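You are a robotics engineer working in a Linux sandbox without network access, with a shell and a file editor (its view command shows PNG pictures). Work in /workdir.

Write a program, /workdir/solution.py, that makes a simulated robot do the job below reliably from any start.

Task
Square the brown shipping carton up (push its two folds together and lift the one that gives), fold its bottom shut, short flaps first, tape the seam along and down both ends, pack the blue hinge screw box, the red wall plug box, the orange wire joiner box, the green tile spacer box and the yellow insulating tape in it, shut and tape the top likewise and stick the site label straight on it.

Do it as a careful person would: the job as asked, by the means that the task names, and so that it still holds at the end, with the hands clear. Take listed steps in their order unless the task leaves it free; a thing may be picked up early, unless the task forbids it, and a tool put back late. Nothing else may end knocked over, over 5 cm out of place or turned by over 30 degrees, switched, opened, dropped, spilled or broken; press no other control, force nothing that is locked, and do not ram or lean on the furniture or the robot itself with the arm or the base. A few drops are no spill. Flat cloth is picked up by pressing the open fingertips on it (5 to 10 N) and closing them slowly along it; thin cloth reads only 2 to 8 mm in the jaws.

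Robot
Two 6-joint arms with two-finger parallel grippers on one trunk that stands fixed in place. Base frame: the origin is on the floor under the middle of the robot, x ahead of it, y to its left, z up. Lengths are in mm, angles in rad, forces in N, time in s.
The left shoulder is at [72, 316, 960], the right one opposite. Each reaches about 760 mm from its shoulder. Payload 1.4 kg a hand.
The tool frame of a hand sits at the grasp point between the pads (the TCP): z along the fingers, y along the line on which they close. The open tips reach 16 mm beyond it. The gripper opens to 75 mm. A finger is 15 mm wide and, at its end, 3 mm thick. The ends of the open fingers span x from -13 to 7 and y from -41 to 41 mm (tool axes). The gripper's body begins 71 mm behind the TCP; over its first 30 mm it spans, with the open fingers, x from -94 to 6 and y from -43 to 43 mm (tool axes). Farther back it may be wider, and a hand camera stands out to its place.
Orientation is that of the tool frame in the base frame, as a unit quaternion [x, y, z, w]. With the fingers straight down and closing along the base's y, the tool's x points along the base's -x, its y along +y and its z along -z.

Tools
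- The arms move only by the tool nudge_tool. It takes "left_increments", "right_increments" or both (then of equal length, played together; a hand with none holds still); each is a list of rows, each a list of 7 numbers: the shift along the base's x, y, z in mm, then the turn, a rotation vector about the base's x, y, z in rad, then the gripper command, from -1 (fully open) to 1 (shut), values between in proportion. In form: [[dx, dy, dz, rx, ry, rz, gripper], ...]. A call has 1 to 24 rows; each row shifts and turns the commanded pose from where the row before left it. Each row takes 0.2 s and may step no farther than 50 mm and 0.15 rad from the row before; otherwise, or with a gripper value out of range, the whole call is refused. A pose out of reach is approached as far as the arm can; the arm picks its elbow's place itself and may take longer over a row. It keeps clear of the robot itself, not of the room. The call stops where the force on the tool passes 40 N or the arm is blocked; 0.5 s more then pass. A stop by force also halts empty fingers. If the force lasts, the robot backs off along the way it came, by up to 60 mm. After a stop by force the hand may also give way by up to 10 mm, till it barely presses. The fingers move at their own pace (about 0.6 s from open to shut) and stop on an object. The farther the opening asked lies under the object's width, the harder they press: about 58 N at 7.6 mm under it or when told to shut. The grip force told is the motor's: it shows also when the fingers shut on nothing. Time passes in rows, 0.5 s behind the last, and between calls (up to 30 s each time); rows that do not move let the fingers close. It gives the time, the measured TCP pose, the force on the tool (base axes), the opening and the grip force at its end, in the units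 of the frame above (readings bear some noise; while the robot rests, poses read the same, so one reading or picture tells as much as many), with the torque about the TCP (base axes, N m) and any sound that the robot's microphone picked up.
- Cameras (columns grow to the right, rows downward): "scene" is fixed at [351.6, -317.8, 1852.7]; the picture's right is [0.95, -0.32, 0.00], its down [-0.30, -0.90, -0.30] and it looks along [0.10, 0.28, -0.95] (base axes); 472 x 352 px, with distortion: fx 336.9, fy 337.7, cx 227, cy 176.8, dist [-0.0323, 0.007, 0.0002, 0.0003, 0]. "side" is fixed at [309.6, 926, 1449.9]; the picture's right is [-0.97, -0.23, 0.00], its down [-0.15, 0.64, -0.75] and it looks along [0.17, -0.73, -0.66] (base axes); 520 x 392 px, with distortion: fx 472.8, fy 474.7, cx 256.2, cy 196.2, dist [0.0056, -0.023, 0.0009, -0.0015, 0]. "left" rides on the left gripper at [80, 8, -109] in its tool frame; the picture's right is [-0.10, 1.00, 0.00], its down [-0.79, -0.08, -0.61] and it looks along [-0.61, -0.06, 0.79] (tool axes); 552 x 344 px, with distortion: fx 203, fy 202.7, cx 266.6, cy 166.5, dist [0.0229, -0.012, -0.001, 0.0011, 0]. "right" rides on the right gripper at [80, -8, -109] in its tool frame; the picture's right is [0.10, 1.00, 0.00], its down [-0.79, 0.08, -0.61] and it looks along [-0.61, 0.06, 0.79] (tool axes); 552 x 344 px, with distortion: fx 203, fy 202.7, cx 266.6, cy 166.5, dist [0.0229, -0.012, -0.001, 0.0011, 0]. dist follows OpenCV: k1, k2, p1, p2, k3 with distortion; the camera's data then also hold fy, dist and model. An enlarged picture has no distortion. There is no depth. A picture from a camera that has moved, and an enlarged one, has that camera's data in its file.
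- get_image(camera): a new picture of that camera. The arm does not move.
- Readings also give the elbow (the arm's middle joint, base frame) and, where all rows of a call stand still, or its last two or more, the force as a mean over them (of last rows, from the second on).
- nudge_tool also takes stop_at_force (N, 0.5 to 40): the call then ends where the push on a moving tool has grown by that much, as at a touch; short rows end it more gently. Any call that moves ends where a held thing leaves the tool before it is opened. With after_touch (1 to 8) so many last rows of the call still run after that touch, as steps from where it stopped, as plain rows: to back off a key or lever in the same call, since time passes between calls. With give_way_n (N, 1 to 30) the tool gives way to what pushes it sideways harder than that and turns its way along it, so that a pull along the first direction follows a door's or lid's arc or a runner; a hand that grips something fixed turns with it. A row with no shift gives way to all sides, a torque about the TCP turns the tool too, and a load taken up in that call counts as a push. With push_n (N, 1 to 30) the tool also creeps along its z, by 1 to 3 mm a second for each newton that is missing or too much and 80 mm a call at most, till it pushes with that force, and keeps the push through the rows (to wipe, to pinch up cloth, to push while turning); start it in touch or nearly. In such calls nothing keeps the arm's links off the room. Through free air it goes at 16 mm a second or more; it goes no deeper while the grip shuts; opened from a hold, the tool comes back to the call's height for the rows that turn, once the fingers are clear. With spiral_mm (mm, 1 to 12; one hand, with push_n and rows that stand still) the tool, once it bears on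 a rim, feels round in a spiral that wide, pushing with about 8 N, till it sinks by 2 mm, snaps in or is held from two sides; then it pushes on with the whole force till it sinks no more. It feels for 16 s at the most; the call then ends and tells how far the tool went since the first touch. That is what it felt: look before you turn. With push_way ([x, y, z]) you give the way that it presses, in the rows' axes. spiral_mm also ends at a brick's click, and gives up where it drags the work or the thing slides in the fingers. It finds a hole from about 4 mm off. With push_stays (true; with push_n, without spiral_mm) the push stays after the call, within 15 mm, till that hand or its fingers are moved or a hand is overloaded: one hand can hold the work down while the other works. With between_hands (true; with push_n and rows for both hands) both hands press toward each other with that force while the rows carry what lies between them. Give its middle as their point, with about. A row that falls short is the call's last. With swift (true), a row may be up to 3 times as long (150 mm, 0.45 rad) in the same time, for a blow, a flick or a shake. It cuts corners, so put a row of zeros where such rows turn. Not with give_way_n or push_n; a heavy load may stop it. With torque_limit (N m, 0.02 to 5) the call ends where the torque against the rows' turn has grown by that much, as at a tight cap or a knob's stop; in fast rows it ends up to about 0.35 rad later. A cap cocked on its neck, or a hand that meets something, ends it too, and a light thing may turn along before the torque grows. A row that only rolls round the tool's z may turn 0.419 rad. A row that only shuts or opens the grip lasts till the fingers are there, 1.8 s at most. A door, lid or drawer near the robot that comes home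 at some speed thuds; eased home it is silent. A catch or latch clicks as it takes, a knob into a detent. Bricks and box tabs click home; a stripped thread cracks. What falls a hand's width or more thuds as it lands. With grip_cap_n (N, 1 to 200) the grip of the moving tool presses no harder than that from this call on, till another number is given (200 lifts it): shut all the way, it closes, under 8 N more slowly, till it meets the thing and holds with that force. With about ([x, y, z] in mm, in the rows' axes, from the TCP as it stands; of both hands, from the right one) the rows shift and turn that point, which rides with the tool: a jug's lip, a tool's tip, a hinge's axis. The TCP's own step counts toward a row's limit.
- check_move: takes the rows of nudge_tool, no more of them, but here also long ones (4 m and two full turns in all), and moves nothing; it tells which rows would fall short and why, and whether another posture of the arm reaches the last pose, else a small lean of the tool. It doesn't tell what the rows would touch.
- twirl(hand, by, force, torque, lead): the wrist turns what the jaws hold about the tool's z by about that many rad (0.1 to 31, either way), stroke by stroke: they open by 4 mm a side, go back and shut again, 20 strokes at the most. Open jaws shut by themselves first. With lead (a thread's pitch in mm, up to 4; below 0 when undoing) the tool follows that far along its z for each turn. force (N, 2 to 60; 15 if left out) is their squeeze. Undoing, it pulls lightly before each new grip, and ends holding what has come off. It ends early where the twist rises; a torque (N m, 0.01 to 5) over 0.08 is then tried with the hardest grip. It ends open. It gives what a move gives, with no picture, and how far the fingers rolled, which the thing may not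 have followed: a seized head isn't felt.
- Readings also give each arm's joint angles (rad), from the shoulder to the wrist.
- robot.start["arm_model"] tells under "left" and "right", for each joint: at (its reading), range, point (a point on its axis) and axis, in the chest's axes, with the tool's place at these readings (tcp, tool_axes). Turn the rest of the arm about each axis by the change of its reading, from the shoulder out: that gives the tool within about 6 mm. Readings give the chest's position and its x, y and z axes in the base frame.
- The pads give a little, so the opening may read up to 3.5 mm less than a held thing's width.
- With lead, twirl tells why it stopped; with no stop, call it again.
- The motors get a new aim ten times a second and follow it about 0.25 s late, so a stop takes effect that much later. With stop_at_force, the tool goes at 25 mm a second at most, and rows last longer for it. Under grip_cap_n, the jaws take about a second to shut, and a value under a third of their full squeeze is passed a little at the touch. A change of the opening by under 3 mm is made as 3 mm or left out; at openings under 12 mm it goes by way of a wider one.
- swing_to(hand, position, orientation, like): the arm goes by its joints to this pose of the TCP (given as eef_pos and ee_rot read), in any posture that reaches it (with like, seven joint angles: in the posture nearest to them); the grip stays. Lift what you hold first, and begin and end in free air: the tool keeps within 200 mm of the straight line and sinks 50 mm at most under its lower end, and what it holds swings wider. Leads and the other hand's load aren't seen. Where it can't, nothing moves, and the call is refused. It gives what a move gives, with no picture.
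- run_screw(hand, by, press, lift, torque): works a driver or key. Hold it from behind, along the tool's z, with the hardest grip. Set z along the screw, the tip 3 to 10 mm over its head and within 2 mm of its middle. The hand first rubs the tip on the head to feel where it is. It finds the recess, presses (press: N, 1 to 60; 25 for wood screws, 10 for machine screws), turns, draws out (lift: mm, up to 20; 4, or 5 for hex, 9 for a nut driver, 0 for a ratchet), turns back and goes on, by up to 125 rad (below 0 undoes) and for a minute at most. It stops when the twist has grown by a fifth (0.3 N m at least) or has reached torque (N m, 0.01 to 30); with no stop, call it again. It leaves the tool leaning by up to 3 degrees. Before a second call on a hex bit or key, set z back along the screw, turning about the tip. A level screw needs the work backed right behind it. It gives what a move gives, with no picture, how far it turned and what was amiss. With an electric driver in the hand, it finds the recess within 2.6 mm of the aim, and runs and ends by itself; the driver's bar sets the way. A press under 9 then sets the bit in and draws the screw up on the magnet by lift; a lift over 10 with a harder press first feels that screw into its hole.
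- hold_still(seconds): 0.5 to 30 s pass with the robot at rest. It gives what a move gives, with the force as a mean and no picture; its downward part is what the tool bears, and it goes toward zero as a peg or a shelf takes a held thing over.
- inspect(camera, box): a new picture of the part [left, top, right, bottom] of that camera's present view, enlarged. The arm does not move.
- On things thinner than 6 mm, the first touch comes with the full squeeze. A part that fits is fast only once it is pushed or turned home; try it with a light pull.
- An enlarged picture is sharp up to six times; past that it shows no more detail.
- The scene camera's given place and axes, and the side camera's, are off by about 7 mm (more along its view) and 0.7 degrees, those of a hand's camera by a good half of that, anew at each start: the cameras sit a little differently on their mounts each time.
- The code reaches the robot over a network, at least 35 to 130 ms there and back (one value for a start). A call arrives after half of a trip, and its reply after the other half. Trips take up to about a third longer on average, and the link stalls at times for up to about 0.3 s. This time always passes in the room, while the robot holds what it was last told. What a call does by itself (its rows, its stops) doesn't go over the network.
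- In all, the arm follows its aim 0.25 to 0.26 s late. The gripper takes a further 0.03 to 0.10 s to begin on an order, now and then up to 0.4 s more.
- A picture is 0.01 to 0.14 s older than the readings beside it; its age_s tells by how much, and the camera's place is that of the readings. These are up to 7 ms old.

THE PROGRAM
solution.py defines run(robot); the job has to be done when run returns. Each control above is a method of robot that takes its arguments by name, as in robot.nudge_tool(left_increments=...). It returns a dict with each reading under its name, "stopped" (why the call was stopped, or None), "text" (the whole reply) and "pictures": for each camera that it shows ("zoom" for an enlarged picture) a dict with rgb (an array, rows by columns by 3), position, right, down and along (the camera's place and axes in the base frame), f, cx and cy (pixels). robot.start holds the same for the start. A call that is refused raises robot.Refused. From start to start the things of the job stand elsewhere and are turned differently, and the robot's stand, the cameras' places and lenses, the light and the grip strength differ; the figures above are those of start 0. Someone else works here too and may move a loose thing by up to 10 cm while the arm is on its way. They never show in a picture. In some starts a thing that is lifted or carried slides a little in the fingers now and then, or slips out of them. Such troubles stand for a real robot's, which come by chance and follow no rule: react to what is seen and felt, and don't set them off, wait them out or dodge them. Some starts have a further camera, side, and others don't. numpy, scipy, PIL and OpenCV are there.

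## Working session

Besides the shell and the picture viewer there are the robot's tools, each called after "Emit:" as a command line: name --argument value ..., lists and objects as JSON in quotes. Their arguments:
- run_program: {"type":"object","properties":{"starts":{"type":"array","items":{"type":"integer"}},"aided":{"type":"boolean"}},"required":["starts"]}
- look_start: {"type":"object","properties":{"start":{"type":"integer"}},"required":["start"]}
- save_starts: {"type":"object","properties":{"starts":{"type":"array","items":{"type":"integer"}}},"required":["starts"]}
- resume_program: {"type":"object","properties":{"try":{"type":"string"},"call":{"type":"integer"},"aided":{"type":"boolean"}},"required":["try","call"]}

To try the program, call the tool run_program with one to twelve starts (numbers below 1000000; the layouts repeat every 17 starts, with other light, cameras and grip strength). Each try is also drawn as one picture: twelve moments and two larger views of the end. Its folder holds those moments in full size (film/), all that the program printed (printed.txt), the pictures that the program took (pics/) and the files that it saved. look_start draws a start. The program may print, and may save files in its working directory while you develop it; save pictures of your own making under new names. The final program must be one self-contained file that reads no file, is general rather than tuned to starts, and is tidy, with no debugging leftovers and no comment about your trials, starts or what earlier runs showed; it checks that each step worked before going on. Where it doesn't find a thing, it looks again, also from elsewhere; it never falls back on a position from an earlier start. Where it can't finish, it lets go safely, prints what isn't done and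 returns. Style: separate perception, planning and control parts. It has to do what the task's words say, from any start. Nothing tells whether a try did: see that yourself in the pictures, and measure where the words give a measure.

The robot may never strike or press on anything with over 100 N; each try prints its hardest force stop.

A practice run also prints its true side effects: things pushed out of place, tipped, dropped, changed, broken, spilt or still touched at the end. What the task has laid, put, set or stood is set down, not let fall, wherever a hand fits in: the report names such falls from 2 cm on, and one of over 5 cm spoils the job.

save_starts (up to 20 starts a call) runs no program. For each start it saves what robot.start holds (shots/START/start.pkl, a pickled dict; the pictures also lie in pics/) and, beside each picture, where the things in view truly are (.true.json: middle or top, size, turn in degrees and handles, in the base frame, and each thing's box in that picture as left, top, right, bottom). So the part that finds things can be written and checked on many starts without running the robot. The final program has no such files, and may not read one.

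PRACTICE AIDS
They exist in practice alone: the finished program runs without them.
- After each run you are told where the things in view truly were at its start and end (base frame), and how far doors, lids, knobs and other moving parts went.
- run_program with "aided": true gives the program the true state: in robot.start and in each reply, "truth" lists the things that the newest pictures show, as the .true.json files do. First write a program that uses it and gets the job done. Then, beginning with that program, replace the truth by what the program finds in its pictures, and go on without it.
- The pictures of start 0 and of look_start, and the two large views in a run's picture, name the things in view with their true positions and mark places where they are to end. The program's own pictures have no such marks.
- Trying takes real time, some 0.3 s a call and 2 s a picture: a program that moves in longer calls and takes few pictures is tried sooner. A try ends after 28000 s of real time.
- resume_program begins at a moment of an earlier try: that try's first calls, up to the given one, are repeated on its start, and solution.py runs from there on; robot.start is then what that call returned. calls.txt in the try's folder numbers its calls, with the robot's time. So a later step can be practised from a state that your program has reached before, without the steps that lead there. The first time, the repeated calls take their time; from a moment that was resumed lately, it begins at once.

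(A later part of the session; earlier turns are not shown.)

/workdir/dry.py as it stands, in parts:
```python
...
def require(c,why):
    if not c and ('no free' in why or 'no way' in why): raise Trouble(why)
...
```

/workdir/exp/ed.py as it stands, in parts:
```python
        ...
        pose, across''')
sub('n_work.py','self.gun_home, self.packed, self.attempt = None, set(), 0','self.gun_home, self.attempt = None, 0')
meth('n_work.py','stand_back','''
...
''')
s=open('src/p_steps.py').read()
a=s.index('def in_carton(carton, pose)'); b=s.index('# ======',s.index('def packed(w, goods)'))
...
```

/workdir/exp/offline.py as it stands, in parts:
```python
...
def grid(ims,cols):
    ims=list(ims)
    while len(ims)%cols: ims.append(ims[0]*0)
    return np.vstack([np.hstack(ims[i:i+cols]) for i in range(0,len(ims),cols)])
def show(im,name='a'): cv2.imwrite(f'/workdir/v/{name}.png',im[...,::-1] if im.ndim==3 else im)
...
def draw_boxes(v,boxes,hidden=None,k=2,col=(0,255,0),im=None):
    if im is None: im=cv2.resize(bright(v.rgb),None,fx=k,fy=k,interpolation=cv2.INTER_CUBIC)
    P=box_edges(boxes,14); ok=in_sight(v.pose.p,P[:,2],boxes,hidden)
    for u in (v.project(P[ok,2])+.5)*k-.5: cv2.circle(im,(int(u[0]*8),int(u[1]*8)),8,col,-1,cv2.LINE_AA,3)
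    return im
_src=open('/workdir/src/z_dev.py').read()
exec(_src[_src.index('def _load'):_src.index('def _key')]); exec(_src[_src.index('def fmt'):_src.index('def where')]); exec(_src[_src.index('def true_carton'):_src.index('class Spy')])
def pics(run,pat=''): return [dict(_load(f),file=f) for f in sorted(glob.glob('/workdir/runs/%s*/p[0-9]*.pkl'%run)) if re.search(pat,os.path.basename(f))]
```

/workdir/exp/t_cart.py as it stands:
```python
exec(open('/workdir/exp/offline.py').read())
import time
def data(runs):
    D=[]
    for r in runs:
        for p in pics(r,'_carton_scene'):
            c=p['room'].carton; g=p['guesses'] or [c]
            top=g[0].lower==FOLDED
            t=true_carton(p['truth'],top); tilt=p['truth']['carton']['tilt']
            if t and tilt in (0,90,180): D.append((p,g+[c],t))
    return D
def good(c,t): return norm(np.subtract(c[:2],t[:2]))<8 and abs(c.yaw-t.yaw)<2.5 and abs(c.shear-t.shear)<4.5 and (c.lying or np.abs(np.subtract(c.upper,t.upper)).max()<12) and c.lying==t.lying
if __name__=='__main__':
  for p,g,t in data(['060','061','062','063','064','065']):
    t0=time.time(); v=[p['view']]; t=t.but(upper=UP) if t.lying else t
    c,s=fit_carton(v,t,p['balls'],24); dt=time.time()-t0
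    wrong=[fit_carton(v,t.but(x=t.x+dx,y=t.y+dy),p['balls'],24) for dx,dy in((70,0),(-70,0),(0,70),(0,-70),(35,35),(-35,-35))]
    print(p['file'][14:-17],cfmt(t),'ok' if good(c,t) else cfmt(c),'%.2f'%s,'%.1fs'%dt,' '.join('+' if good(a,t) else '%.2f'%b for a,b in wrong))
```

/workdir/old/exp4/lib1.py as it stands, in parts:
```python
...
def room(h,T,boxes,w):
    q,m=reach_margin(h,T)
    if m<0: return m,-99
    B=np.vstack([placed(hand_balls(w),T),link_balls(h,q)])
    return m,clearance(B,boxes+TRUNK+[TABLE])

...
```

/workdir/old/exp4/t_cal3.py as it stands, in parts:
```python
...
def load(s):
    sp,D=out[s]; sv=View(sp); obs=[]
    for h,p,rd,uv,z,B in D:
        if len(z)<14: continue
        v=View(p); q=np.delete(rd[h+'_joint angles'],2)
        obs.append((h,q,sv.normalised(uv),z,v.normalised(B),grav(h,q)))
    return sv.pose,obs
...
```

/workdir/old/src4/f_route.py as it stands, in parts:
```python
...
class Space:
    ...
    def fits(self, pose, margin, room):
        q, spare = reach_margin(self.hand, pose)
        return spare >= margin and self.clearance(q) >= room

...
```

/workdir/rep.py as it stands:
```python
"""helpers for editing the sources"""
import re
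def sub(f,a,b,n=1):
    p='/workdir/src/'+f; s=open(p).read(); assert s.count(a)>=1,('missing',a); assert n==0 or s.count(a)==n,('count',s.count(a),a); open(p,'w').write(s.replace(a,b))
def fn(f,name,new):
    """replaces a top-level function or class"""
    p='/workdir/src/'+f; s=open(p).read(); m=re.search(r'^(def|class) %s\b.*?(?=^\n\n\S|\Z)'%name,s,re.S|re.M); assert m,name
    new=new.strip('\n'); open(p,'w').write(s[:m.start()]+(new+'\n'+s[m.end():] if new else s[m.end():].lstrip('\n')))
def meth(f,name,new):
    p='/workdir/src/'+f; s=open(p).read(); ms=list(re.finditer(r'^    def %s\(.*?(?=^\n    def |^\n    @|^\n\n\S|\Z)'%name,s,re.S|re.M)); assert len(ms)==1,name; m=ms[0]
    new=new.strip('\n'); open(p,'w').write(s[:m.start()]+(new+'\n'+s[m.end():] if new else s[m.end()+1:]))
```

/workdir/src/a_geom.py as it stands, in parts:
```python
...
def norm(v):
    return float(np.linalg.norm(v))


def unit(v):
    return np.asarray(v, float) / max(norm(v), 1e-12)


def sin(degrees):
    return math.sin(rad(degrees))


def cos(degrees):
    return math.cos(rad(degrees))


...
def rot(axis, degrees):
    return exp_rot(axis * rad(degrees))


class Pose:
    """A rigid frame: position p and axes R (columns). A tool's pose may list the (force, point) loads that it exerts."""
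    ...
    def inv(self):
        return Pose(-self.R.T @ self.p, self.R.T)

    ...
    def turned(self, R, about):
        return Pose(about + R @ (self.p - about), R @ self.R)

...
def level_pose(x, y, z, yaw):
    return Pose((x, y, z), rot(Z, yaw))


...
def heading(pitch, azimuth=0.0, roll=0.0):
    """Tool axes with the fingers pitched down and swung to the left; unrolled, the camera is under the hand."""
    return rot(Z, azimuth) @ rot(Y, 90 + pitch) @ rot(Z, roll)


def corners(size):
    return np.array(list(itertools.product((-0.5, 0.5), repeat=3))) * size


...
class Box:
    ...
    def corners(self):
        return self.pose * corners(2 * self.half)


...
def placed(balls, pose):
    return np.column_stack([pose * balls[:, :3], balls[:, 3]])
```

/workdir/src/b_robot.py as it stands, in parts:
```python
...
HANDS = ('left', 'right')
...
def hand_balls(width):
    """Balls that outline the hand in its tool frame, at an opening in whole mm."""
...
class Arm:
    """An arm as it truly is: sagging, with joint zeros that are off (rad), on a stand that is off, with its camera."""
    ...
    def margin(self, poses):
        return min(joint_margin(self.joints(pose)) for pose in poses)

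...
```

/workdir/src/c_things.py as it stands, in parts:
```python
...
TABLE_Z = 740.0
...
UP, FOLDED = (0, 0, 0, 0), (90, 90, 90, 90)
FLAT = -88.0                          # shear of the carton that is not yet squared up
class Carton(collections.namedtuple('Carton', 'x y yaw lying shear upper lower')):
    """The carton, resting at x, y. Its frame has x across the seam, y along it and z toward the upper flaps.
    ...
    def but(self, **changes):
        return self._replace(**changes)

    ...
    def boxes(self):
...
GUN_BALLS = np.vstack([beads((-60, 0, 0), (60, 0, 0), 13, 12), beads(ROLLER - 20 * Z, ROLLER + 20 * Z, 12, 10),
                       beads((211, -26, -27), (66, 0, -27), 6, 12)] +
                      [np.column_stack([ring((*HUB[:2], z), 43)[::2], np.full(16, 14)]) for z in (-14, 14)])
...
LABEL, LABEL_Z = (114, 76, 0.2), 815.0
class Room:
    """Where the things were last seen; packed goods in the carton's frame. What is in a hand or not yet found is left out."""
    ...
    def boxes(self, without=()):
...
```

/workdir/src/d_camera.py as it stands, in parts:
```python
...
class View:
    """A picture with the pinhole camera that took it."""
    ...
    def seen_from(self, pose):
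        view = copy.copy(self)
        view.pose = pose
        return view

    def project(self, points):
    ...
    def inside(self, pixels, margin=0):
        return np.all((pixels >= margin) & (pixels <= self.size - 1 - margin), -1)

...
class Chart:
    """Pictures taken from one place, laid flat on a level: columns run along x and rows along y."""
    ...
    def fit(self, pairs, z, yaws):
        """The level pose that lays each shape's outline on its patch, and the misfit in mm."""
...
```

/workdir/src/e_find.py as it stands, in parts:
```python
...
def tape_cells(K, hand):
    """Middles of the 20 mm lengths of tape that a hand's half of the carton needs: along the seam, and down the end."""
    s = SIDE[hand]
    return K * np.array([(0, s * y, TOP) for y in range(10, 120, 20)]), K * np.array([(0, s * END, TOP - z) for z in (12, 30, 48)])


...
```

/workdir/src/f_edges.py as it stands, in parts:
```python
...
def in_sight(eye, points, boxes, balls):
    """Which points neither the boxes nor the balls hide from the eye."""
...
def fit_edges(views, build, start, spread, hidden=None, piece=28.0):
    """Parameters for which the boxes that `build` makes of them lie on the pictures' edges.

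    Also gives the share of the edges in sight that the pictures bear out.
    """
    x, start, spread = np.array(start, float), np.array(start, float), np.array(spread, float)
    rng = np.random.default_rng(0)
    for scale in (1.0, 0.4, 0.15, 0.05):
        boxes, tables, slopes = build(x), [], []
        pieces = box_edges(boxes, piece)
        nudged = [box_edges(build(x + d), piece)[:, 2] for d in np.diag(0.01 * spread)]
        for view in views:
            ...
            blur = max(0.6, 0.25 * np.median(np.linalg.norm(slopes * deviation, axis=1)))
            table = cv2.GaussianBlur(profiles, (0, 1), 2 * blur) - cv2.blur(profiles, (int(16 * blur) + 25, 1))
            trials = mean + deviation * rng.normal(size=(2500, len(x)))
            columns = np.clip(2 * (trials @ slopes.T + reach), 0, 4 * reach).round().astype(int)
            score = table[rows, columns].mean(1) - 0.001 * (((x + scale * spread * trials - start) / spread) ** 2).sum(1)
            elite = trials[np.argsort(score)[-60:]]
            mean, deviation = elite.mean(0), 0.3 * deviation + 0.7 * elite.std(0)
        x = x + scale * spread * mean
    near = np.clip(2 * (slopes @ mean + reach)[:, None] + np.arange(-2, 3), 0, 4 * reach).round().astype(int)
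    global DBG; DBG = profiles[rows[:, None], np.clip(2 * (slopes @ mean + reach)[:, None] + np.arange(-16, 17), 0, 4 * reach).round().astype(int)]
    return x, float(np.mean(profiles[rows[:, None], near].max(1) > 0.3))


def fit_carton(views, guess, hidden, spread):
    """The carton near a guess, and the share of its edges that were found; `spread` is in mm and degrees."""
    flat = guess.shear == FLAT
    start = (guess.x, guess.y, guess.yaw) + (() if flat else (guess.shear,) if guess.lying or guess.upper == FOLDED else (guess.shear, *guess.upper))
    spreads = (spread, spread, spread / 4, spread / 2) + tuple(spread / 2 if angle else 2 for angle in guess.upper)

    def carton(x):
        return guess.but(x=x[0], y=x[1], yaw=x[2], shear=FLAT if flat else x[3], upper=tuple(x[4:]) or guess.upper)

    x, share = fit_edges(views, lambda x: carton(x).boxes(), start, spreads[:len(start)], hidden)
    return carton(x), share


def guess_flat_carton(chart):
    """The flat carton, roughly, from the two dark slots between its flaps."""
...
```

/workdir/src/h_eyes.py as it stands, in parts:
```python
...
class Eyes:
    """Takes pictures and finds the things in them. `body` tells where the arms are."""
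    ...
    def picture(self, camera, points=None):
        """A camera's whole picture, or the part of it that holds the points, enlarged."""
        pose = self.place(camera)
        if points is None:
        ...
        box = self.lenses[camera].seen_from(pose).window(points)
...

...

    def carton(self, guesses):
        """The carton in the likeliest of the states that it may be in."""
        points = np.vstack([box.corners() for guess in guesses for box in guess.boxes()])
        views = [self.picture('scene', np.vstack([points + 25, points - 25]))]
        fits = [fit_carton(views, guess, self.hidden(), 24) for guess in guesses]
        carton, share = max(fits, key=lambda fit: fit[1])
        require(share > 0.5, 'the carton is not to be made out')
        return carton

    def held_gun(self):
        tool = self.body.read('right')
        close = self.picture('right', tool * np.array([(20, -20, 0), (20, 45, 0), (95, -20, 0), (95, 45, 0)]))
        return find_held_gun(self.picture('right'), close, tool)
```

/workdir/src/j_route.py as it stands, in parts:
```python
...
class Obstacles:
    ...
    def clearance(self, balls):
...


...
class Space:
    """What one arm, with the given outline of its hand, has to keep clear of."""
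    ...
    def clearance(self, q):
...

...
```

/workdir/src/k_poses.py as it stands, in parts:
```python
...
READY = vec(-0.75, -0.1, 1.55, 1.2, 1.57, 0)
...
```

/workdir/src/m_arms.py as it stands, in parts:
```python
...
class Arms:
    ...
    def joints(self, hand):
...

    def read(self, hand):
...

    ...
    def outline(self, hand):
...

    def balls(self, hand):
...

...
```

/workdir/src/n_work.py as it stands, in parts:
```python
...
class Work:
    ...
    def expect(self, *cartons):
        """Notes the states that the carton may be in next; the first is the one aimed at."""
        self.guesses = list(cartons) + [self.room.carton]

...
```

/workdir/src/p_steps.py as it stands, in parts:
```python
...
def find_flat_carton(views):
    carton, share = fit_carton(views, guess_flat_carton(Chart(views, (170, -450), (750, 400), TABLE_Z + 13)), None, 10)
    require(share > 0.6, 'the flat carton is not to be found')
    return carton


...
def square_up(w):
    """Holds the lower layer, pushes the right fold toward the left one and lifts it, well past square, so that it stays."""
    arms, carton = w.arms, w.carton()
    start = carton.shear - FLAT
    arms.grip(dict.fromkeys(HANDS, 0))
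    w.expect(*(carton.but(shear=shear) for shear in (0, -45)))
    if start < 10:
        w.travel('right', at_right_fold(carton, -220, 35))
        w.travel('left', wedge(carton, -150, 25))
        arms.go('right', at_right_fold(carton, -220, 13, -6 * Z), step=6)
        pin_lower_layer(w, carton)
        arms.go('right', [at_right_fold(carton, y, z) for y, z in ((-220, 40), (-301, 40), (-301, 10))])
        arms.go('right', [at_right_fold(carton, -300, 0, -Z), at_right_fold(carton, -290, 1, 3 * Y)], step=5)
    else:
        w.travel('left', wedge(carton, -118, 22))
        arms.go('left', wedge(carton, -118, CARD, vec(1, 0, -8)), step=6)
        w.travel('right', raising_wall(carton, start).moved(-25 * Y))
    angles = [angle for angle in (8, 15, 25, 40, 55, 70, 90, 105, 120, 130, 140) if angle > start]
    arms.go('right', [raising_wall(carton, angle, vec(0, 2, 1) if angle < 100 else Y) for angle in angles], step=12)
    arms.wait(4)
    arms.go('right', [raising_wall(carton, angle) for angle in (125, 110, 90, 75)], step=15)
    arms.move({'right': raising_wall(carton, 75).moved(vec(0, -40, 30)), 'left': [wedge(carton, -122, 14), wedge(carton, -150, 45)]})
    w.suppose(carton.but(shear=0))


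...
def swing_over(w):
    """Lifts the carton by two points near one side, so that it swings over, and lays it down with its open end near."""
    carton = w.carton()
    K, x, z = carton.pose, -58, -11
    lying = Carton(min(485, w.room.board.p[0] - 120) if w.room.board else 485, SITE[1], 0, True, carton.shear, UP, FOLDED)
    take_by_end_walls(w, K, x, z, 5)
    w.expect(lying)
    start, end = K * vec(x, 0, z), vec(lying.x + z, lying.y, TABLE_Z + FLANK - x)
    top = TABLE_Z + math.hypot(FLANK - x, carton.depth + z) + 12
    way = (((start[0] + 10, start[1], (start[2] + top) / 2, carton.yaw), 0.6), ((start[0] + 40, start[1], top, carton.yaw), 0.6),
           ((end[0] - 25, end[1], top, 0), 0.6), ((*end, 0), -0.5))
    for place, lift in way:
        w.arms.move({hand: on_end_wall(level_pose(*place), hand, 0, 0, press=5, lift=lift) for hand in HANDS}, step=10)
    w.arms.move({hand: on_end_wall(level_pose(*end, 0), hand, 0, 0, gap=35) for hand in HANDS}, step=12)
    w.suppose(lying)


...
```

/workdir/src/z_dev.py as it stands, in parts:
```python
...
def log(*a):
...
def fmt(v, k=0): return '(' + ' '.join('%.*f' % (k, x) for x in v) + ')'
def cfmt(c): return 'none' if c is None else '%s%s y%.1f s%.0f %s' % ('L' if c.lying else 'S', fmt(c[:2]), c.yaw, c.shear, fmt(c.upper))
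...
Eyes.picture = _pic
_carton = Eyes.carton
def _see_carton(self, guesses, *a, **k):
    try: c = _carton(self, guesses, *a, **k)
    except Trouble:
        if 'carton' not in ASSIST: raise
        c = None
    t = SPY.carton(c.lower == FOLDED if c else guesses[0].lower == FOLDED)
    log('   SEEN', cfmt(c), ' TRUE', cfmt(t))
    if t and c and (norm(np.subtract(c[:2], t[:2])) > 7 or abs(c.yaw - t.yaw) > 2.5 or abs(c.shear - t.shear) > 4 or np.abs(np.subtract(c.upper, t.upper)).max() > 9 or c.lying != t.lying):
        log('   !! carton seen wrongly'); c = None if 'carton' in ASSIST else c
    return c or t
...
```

```bash
cd /workdir; cat > exp/y.py <<'E'
import pickle,numpy as np
np.set_printoptions(precision=0,suppress=True,linewidth=200)
R=sorted(pickle.load(open('/tmp/fits0.pkl','rb'))+pickle.load(open('/tmp/fits1.pkl','rb')),key=lambda r:r[0])
def pk(D): return D[:,14:19].max(1)
f=lambda D:np.clip((pk(D)-np.median(D))/(1-np.median(D))*2,0,1).mean()
for name,t,F in R:
    a=[(f(D),len(D)) for ok,c,D in F if ok]; b=sorted([(f(D),len(D),c) for ok,c,D in F if not ok],reverse=True)
    if t[4]!=-88 and b and (t[3] or b[0][0]>0.8):
        print(name,'L' if t[3] else 'S',np.array(t[:3]+t[4:5]),'right',a and '%.2f n%d'%max(a),'|',' '.join('%.2f n%d %s'%(s,n,np.subtract(c[:3]+c[4:5]+(() if t[3] else c[5]),t[:3]+t[4:5]+(() if t[3] else t[5]))) for s,n,c in b[:3 if t[3] else 1]))
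E
python3 exp/y.py; cat > exp/x.py <<'E'
__name__='x'; exec(open('/workdir/exp/t_cart.py').read())
ims=[]
for p,g,t in data(['060_start0','062','065']):
    if t.lying and t.shear>-80:
        c,s=fit_carton([p['view']],t.but(upper=UP,y=t.y+35,x=t.x+35),p['balls'],24); print(cfmt(t),cfmt(c))
        ims.append(cv2.resize(draw_boxes(p['view'],c.boxes(),p['balls'],1.5),(640,478)))
show(grid([ims[i] for i in (0,3,4,5,6,7)],3))
E
python3 exp/x.py
```

```text
060_start0/p0071 L [502.  98.   1. -19.] right 0.92 n128 | 0.93 n130 [ 3. 18.  0. -5.] 0.92 n130 [ 3. 18.  0. -6.] 0.92 n130 [ 3. 22.  0. -7.]
060_start0/p0082 L [506. 105.   3.  -9.] right 0.91 n161 | 0.90 n158 [ 2. 22. -0. -7.] 0.90 n136 [ 2. 26. -0. -8.] 0.89 n140 [ 2. 24. -0. -7.]
060_start0/p0092 L [523. 106.  -1. -17.] right 0.89 n133 | 0.91 n130 [ 3. 27.  0. -8.] 0.91 n133 [ 3. 18.  0. -5.] 0.90 n128 [ 2. 11.  0. -3.]
060_start3/p0069 L [479.  -2.   7. -18.] right 0.87 n150 | 0.86 n187 [ 0. 12.  0. -4.] 0.85 n169 [ 0. 12.  0. -4.] 0.85 n183 [  4. -13.   0.   5.]
060_start3/p0081 L [480.   2.   8.  -8.] right 0.84 n211 | 0.77 n164 [ -1.  34.  -0. -11.] 0.76 n164 [ -1.  34.   0. -11.] 0.68 n210 [  7. -46.  -1.  15.]
060_start3/p0112 S [420. -67.  48. -38.] right [] | 0.92 n246 [ 2.  9. -1.  6. -2.  2.  1. -1.]
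060_start6/p0091 L [497.  20.   1. -18.] right 0.86 n189 | 0.58 n155 [-83.   1.   0.   2.] 0.56 n192 [88.  3.  0.  2.]
060_start6/p0102 L [500.  24.   2.  -9.] right 0.85 n193 | 0.83 n150 [  4. -42.   0.  16.] 0.77 n194 [ 2. 11.  0. -2.] 0.59 n162 [-83.  -1.  -0.   1.]
060_start6/p0112 S [425. -19.   3. -16.] right 0.86 n245 | 0.80 n242 [  4.   1.  -0.   0.  -1. -14.  -2.   1.]
060_start8/p0063 L [477.  10.   0. -19.] right 0.83 n200 | 0.74 n166 [  1. -36.   0.  13.] 0.73 n153 [  1. -32.   0.  11.] 0.64 n195 [  3.  30.   0. -11.]
060_start8/p0074 L [479.  14.   1.  -9.] right 0.83 n173 | 0.81 n147 [  2. -17.   0.   6.] 0.64 n103 [-84.   1.   0.  -1.] 0.62 n202 [  2.  37.  -0. -13.]
061_start3/p0131 S [433. -77.  49. -42.] right [] | 0.93 n241 [ 1. 11.  0.  7. -2.  2.  1. -0.]
062_start0/p0063 L [524. 110.   1.  -2.] right 0.91 n176 | 0.90 n150 [  2.  49.   0. -15.] 0.90 n150 [  2.  48.   0. -15.] 0.79 n196 [  3. -44.  -0.  16.]
062_start12/p0111 L [497.  49.   7.  -2.] right 0.93 n193 | 0.91 n145 [  4. -10.  -1.   3.] 0.88 n176 [  9. -43.  -0.  14.] 0.79 n184 [ 2. 11. -1. -4.]
062_start2/p0100 L [552.  78. -22.  -2.] right 0.80 n116 | 0.83 n128 [ 15.  42.   0. -15.] 0.79 n112 [ 7. 23.  0. -9.] 0.69 n150 [-13. -31.   0.  11.]
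062_start3/p0071 L [483.   0.   2.  -2.] right 0.88 n208 | 0.83 n140 [  4.  63.  -0. -21.] 0.69 n203 [  4. -45.  -0.  15.] 0.64 n193 [-82.   2.  -0.  -3.]
063_start0/p0231 L [474. -16.   0.   0.] right 0.95 n109 | 0.95 n99 [  2.  36.  -0. -12.] 0.93 n99 [  2.  41.  -0. -13.] 0.77 n136 [  2. -58.  -0.  21.]
065_start0/p0217 L [472. -21.   1.   2.] right 0.94 n139 | 0.93 n114 [  2.  41.  -0. -14.] 0.92 n104 [  2.  40.  -0. -13.] 0.87 n116 [ 2. 21. -0. -7.]
L(502 98) y1.0 s-19 (-0 0 0 0) L(505 116) y1.3 s-24 (0 0 0 0)
L(506 105) y3.0 s-9 (-0 0 0 0) L(508 127) y2.8 s-16 (0 0 0 0)
L(523 106) y-1.0 s-17 (-0 -1 0 0) L(525 117) y-0.7 s-20 (0 0 0 0)
L(524 110) y1.0 s-2 (-0 -1 1 0) L(526 159) y1.1 s-17 (0 0 0 0)
L(497 49) y7.0 s-2 (-0 0 0 0) L(499 60) y6.3 s-6 (0 0 0 0)
L(552 78) y-22.0 s-2 (-0 0 0 0) L(559 101) y-21.7 s-10 (0 0 0 0)
L(483 0) y2.0 s-2 (-0 0 0 0) L(487 1) y1.7 s-3 (0 0 0 0)
L(472 -21) y1.0 s2 (1 -1 0 0) L(474 19) y0.6 s-11 (0 0 0 0)
```

View /workdir/v/a.png

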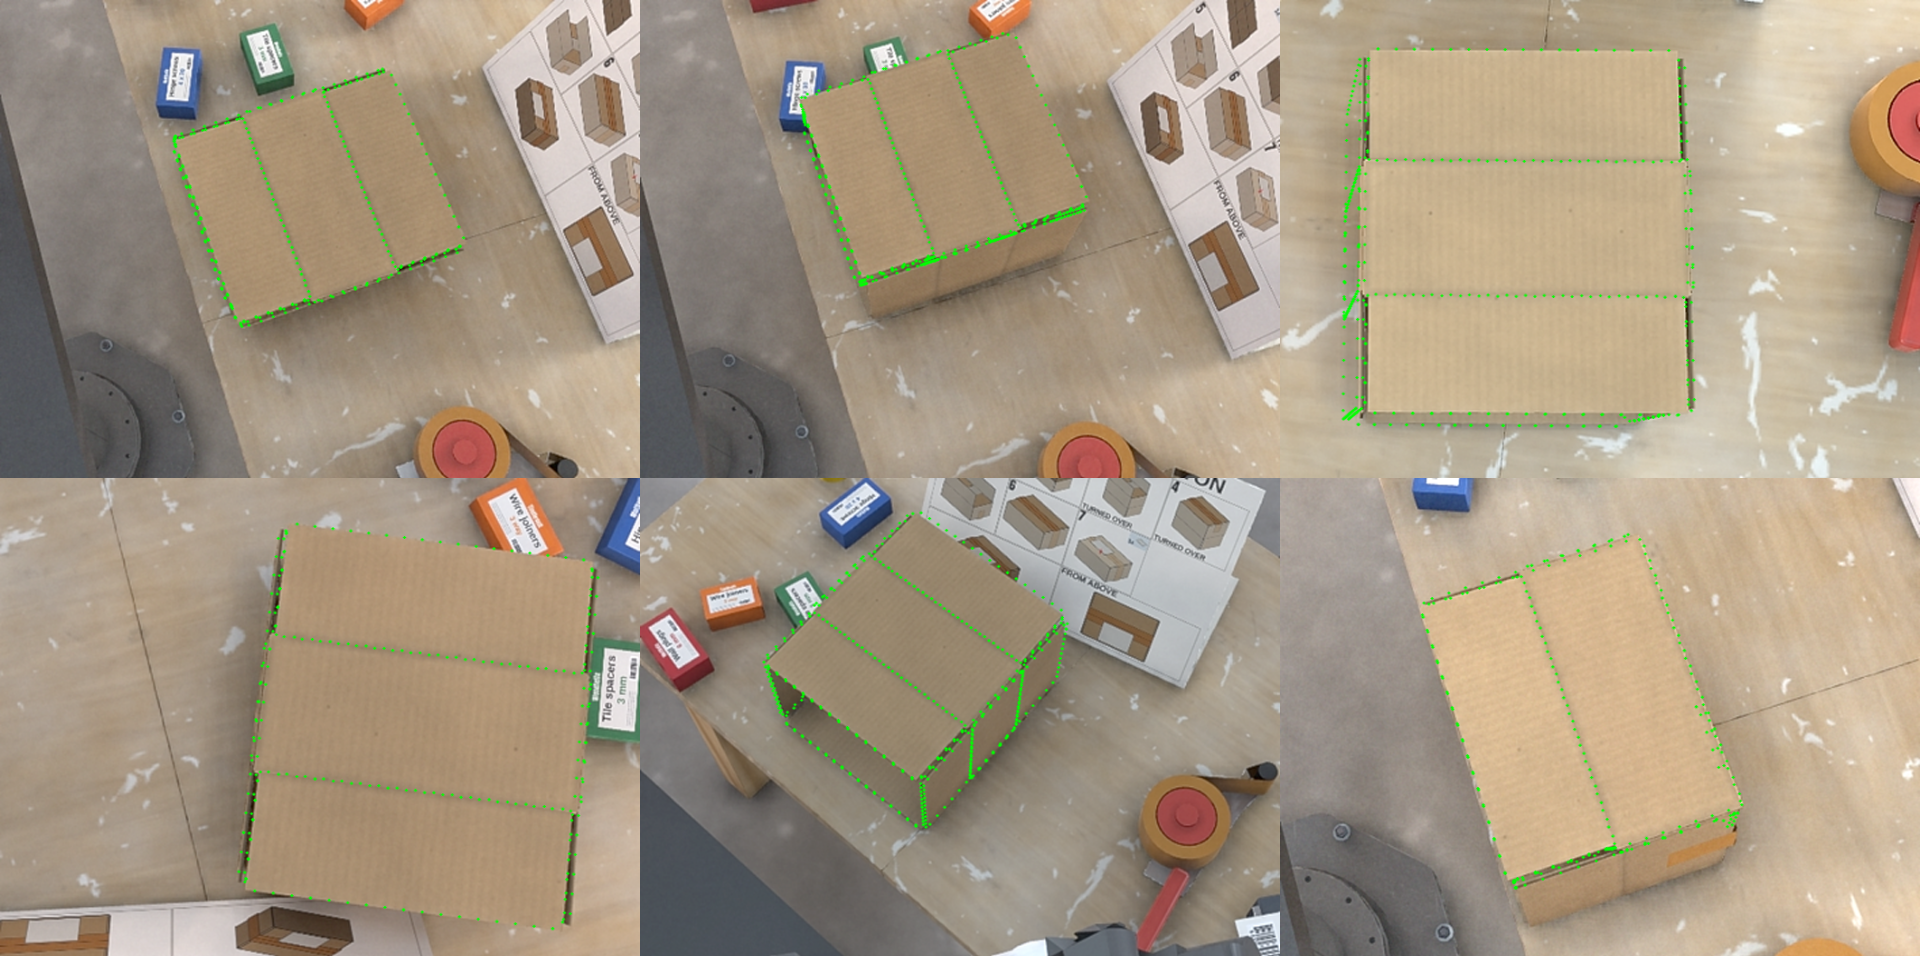

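```bash
cd /workdir; python3 - <<'E'
from rep import *
s=open('src/f_edges.py').read()
a=s.index("    near = np.clip(2 * (slopes @ mean + reach)"); b=s.index("def fit_carton")
s=s[:a]+'''    near = profiles[rows[:, None], np.clip(2 * (slopes @ mean + reach)[:, None] + np.arange(-16, 17), 0, 4 * reach).round().astype(int)]
    grain = np.median(near)
    return x, float(np.clip(2 * (near[:, 14:19].max(1) - grain) / (1 - grain), 0, 1).mean())


'''+s[b:]
s=s.replace("Also gives the share of the edges in sight that the pictures bear out.","Also gives how far, from 0 to 1, the edges in sight stand out from the pictures' grain.")
open('src/f_edges.py','w').write(s)
fn('f_edges.py','fit_carton','''
def fit_carton(views, guess, hidden=None, spread=24):
    """The carton near a guess, and how well it fits; `spread` is in mm and degrees."""
    flat, rigid = guess.shear == FLAT, guess.lying or guess.upper == FOLDED
    start = (guess.x, guess.y, guess.yaw) + (() if flat else (guess.shear,) if rigid else (guess.shear, *guess.upper))
    slant = 0.5 if FOLDED in (guess.upper, guess.lower) else 2 + abs(guess.shear) / 8 if guess.lying else spread / 2
    spreads = (spread, spread, spread / 4, slant) + tuple(spread / 2 if abs(angle) > 5 else 2 for angle in guess.upper)

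    def carton(x):
        return guess.but(x=x[0], y=x[1], yaw=x[2], shear=FLAT if flat else x[3], upper=tuple(x[4:]) or guess.upper)

    x, score = fit_edges(views, lambda x: carton(x).boxes(), start, spreads[:len(start)], hidden)
    return (carton(x).but(upper=FOLDED) if min(carton(x).upper[:2]) > 70 else carton(x)), score


def search_carton(views, guesses, hidden):
    """The carton in one of the guessed states, but shifted by up to a hand's length and turned."""
    best = None, 0.0
    for i in range(1, 26):
        far, turn = 26 * math.sqrt(i), 25 * (i % 3 - 1) * (i > 7)
        starts = [guess.but(x=guess.x + far * cos(137.5 * i), y=guess.y + far * sin(137.5 * i), yaw=guess.yaw + turn) for guess in guesses]
        best = max([best] + [fit_carton(views, start, hidden) for start in starts], key=lambda fit: fit[1])
        if best[1] > 0.87:
            break
    return best[0]
''')
meth('h_eyes.py','carton','''
    def carton(self, guesses):
        """The carton in the likeliest of the states that it may be in; it is sought farther afield if none fits well."""
        hidden = self.hidden()

        def views(cartons, margin):
            points = np.vstack([box.corners() for carton in cartons for box in carton.boxes()])
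            return [self.picture('scene', np.vstack([points + margin, points - margin]))]

        close = views(guesses, 25)
        carton, score = max((fit_carton(close, guess, hidden) for guess in guesses), key=lambda fit: fit[1])
        if score < (0.68 if carton.shear == FLAT else 0.72 if carton.upper == FOLDED else 0.8):
            elsewhere = search_carton(views(guesses, 110), guesses, hidden)
            carton, score = max((carton, score), fit_carton(views([elsewhere], 25), elsewhere, hidden, 10), key=lambda fit: fit[1])
        require(score > 0.55, 'the carton is not to be made out')
        return carton
''')
sub('p_steps.py','''    carton, share = fit_carton(views, guess_flat_carton(Chart(views, (170, -450), (750, 400), TABLE_Z + 13)), None, 10)
    require(share > 0.6,''','''    carton, score = fit_carton(views, guess_flat_carton(Chart(views, (170, -450), (750, 400), TABLE_Z + 13)), spread=10)
    require(score > 0.4,''')
sub('p_steps.py',"for shear in (0, -45)))","for shear in (0, -25, -50)))")
E
cat > exp/x.py <<'E'
__name__='x'; exec(open('/workdir/exp/t_cart.py').read())
rng=np.random.default_rng(0)
for k,(p,g,t) in enumerate(data(['060','062','063','064','065'])):
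    if k%2!=int(sys.argv[1]): continue
    v=[p['view']]
    if t.lying and t.lower==UP and t.shear>-80: g=[g[0].but(shear=s) for s in (0,-25,-50)]+g[-1:]
    g=[c.but(upper=FOLDED) if min(c.upper)>70 else c for c in g]
    t0=time.time(); fits=[fit_carton(v,c,p['balls']) for c in g]; c,s=max(fits,key=lambda f:f[1]); note=''
    if s<(0.68 if c.shear == FLAT else 0.72 if c.upper == FOLDED else 0.8):
        e=search_carton(v,g,p['balls']); c,s2=max((c,s),fit_carton(v,e,p['balls'],10),key=lambda f:f[1]); note='searched %.2f->%.2f %.0fs'%(s,s2,time.time()-t0)
    if note or not good(c,t) or t.lying and t.shear>-80: print(p['file'][14:-17],cfmt(t),'ok' if good(c,t) else 'BAD '+cfmt(c),' '.join('%.2f'%f[1] for f in fits),note)
if sys.argv[1]=='0':
  for r in ('060_start0','060_start3','060_start6','060_start8','062_start2','062_start12'):
    V=[p['view'] for p in pics(r,'survey')[:7]]; print(r,fit_carton(V, guess_flat_carton(Chart(V, (170, -450), (750, 400), TABLE_Z + 13)), spread=10)[1])
E
export OMP_NUM_THREADS=1; python3 exp/x.py 0 > /tmp/a.txt & python3 exp/x.py 1 > /tmp/b.txt; wait; sort /tmp/a.txt /tmp/b.txt
```

```text
060_start0 0.8329083323478699
060_start0/p0071 L(502 98) y1.0 s-19 (-0 0 0 0) BAD L(505 123) y1.2 s-27 (0 0 0 0) 0.81 0.92 0.93 0.81 
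060_start0/p0082 L(506 105) y3.0 s-9 (-0 0 0 0) BAD L(508 134) y2.8 s-18 (0 0 0 0) 0.78 0.89 0.53 0.78 
060_start0/p0092 L(523 106) y-1.0 s-17 (-0 -1 0 0) BAD S(360 6) y0.3 s-74 (1 2 -0 1) 0.46 0.50 0.48 0.46 searched 0.50->0.63 40s
060_start0/p0103 S(458 -10) y1.0 s-28 (1 1 1 -0) BAD L(528 98) y0.6 s-15 (-0 -1 0 0) 0.54 0.55 0.56 0.54 searched 0.56->0.62 36s
060_start3 0.7688624262809753
060_start3/p0069 L(479 -2) y7.0 s-18 (-0 0 0 0) ok 0.64 0.86 0.72 0.64 
060_start3/p0081 L(480 2) y8.0 s-8 (-0 0 0 0) ok 0.67 0.77 0.55 0.67 searched 0.77->0.85 30s
060_start3/p0112 S(420 -67) y48.0 s-38 (-2 1 2 1) BAD S(541 -9) y24.6 s10 (-3 0 58 -1) 0.44 0.43 0.42 0.44 searched 0.44->0.53 42s
060_start6 0.7695766687393188
060_start6/p0091 L(497 20) y1.0 s-18 (-0 0 0 0) ok 0.64 0.85 0.81 0.64 
060_start6/p0102 L(500 24) y2.0 s-9 (-0 0 0 0) BAD L(504 -18) y2.0 s6 (0 0 0 0) 0.65 0.78 0.57 0.65 searched 0.78->0.84 27s
060_start6/p0132 S(427 51) y-1.0 s-2 (-0 -0 60 1) ok 0.48 0.48 0.54 0.48 searched 0.54->0.92 3s
060_start8 0.7335035800933838
060_start8/p0063 L(477 10) y0.0 s-19 (-0 -0 1 0) ok 0.72 0.83 0.64 0.72 
060_start8/p0074 L(479 14) y1.0 s-9 (-0 -0 1 0) BAD L(481 -16) y1.0 s1 (0 0 0 0) 0.78 0.62 0.50 0.78 searched 0.78->0.80 28s
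060_start8/p0119 S(435 -73) y0.0 s-3 (-0 -1 58 59) ok 0.58 0.58 0.63 0.58 searched 0.63->0.92 5s
062_start0/p0063 L(524 110) y1.0 s-2 (-0 -1 1 0) BAD L(526 162) y1.1 s-18 (0 0 0 0) 0.89 0.91 0.72 0.89 
062_start12 0.8599052429199219
062_start12/p0111 L(497 49) y7.0 s-2 (-0 0 0 0) ok 0.93 0.55 0.55 0.93 
062_start2 0.7706811428070068
062_start2/p0071 L(537 64) y-23.0 s-88 (0 0 -0 0) ok 0.31 0.47 0.23 0.23 searched 0.47->0.73 24s
062_start2/p0100 L(552 78) y-22.0 s-2 (-0 0 0 0) ok 0.80 0.79 0.31 0.80 
062_start2/p0132 S(445 51) y-1.0 s-2 (-1 1 62 1) ok 0.64 0.67 0.66 0.64 searched 0.67->0.95 3s
062_start3/p0071 L(483 0) y2.0 s-2 (-0 0 0 0) ok 0.86 0.83 0.67 0.86 
063_start0/p0214 S(505 139) y22.0 s-0 (51 48 88 87) BAD S(423 53) y-0.3 s0 (57 62 99 91) 0.38 0.38 searched 0.38->0.56 15s
063_start0/p0231 L(474 -16) y0.0 s0 (1 -1 0 1) ok 0.94 0.44 0.94 
065_start0/p0217 L(472 -21) y1.0 s2 (1 -1 0 0) BAD L(474 -10) y0.6 s-2 (0 0 0 0) 0.87 0.66 0.87 
```

```bash
cd /workdir; python3 - <<'E'
from rep import *
sub('f_edges.py','''    """The carton near a guess, and how well it fits; `spread` is in mm and degrees."""''','''    """The carton near a guess, and how well it fits: 1 or more is a clear fit. `spread` is in mm and degrees."""''')
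sub('f_edges.py','''    return (carton(x).but(upper=FOLDED) if min(carton(x).upper[:2]) > 70 else carton(x)), score
''','''    found = carton(x).but(upper=FOLDED) if min(carton(x).upper[:2]) > 70 else carton(x)
    return found, score / (0.68 if flat else 0.73 if rigid else 0.8)
''')
sub('f_edges.py','best[1] > 0.87','best[1] > 1.05')
sub('h_eyes.py','''        carton, score = max((fit_carton(close, guess, hidden) for guess in guesses), key=lambda fit: fit[1])
        if score < (0.68 if carton.shear == FLAT else 0.72 if carton.upper == FOLDED else 0.8):''','''        fits = [fit_carton(close, guess, hidden) for guess in guesses]
        carton, score = max(fits, key=lambda fit: fit[1] + 0.1 * (fit is fits[0] and fit[0].lying))
        if score < 1:''')
sub('h_eyes.py','score > 0.55','score > 0.8')
sub('p_steps.py','score > 0.4,','score > 0.6,')
sub('p_steps.py','SITE[1], 0, True, carton.shear, UP, FOLDED)','SITE[1], 0, True, -carton.shear, UP, FOLDED)')
sub('n_work.py','self.guesses = list(cartons) + [self.room.carton]','self.guesses = list(dict.fromkeys((*cartons, self.room.carton)))')
sub('z_dev.py',"""    log('   SEEN', cfmt(c), ' TRUE', cfmt(t))
    if t and c and (norm(np.subtract(c[:2], t[:2])) > 7 or abs(c.yaw - t.yaw) > 2.5 or abs(c.shear - t.shear) > 4 or np.abs(np.subtract(c.upper, t.upper)).max() > 9 or c.lying != t.lying):""",
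"""    log('   SEEN', cfmt(c), ' TRUE', cfmt(t), 'fits', fmt(FITS[:4], 2), len(FITS), '%.2f' % max(FITS)); FITS.clear()
    if t and min(t.upper) > 85: t = t.but(upper=FOLDED)
    if t and c and (norm(np.subtract(c[:2], t[:2])) > 8 or abs(c.yaw - t.yaw) > 2.5 or abs(c.shear - t.shear) > 4 or np.abs(np.subtract(c.upper, t.upper))[:2 if min(t.upper[:2]) > 35 else 4].max() > 10 or c.lying != t.lying):""")
sub('z_dev.py',"_carton = Eyes.carton\n","""FITS = []; _fit = fit_carton
def fit_carton(*a, **k):
    r = _fit(*a, **k); FITS.append(r[1]); return r
_carton = Eyes.carton
""")
E
cat > exp/x.py <<'E'
exec(open('/workdir/exp/offline.py').read())
import time
lens=View(start(8)['pictures']['right'])
held=Pose((30,0,22),rot(Y,-18)); A={h:Arm(h) for h in HANDS}
K=Carton(440,-15,0,False,0,FOLDED,UP)
for lower in (UP,FOLDED):
  c=K.but(lower=lower); room=Room(); room.carton=c; room.feeder=level_pose(390,-465,LABEL_Z,0)
  sp=Space(A['right'],np.vstack([hand_balls(22),placed(GUN_BALLS,held)]),room.boxes(),A['left'].balls(READY,hand_balls(60)))
  seam,leg=tape_cells(c.pose,'right'); pts=np.vstack([leg+x*X for x in(-42,0,42)])-3*Y; normal=-Y
  rng=np.random.default_rng(0); centre=pts.mean(0); n=[0]*4; out=[]
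  for _ in range(20000):
    p,a,r=rng.uniform(5,45),rng.uniform(-90,90),rng.uniform(-30,30)*0
    axes,way=heading(p,a,r),unit(normal+0.6*rng.normal(size=3)); distance=rng.uniform(220,520)
    pose=Pose(centre+distance*way-axes@sp.arm.mount.p,axes); view=lens.seen_from(pose*sp.arm.mount)
    if not view.inside(view.project(pts),15).all(): continue
    n[0]+=1
    if sp.arm.margin([pose])<0.15: continue
    n[1]+=1
    if sp.clearance(sp.arm.joints(pose))<30: continue
    n[2]+=1
    hidden=np.vstack([placed(sp.outline[sp.outline[:,2]>-100],pose),sp.other_arm])
    if not in_sight(pose*sp.arm.mount.p,pts,sp.boxes,hidden).all(): continue
    n[3]+=1; out.append((round(way@normal,2),round(p),round(a),round(distance),(c.pose.inv()*pose.p).round().tolist()))
  print(n,sorted(out,reverse=True)[:6])
E
python3 exp/x.py
```

```text
[3505, 1573, 12, 9] [(np.float64(0.84), 40, 13, 501, [-85.0, -511.0, 176.0]), (np.float64(0.8), 31, 15, 511, [-131.0, -493.0, 199.0]), (np.float64(0.77), 42, 18, 411, [-70.0, -393.0, 188.0]), (np.float64(0.71), 34, 19, 481, [-138.0, -415.0, 242.0]), (np.float64(0.69), 38, 24, 450, [-128.0, -375.0, 227.0]), (np.float64(0.62), 42, 3, 425, [-139.0, -374.0, 203.0])]
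[3505, 1553, 1, 1] [(np.float64(0.67), 44, 33, 482, [-99.0, -369.0, 298.0])]
```

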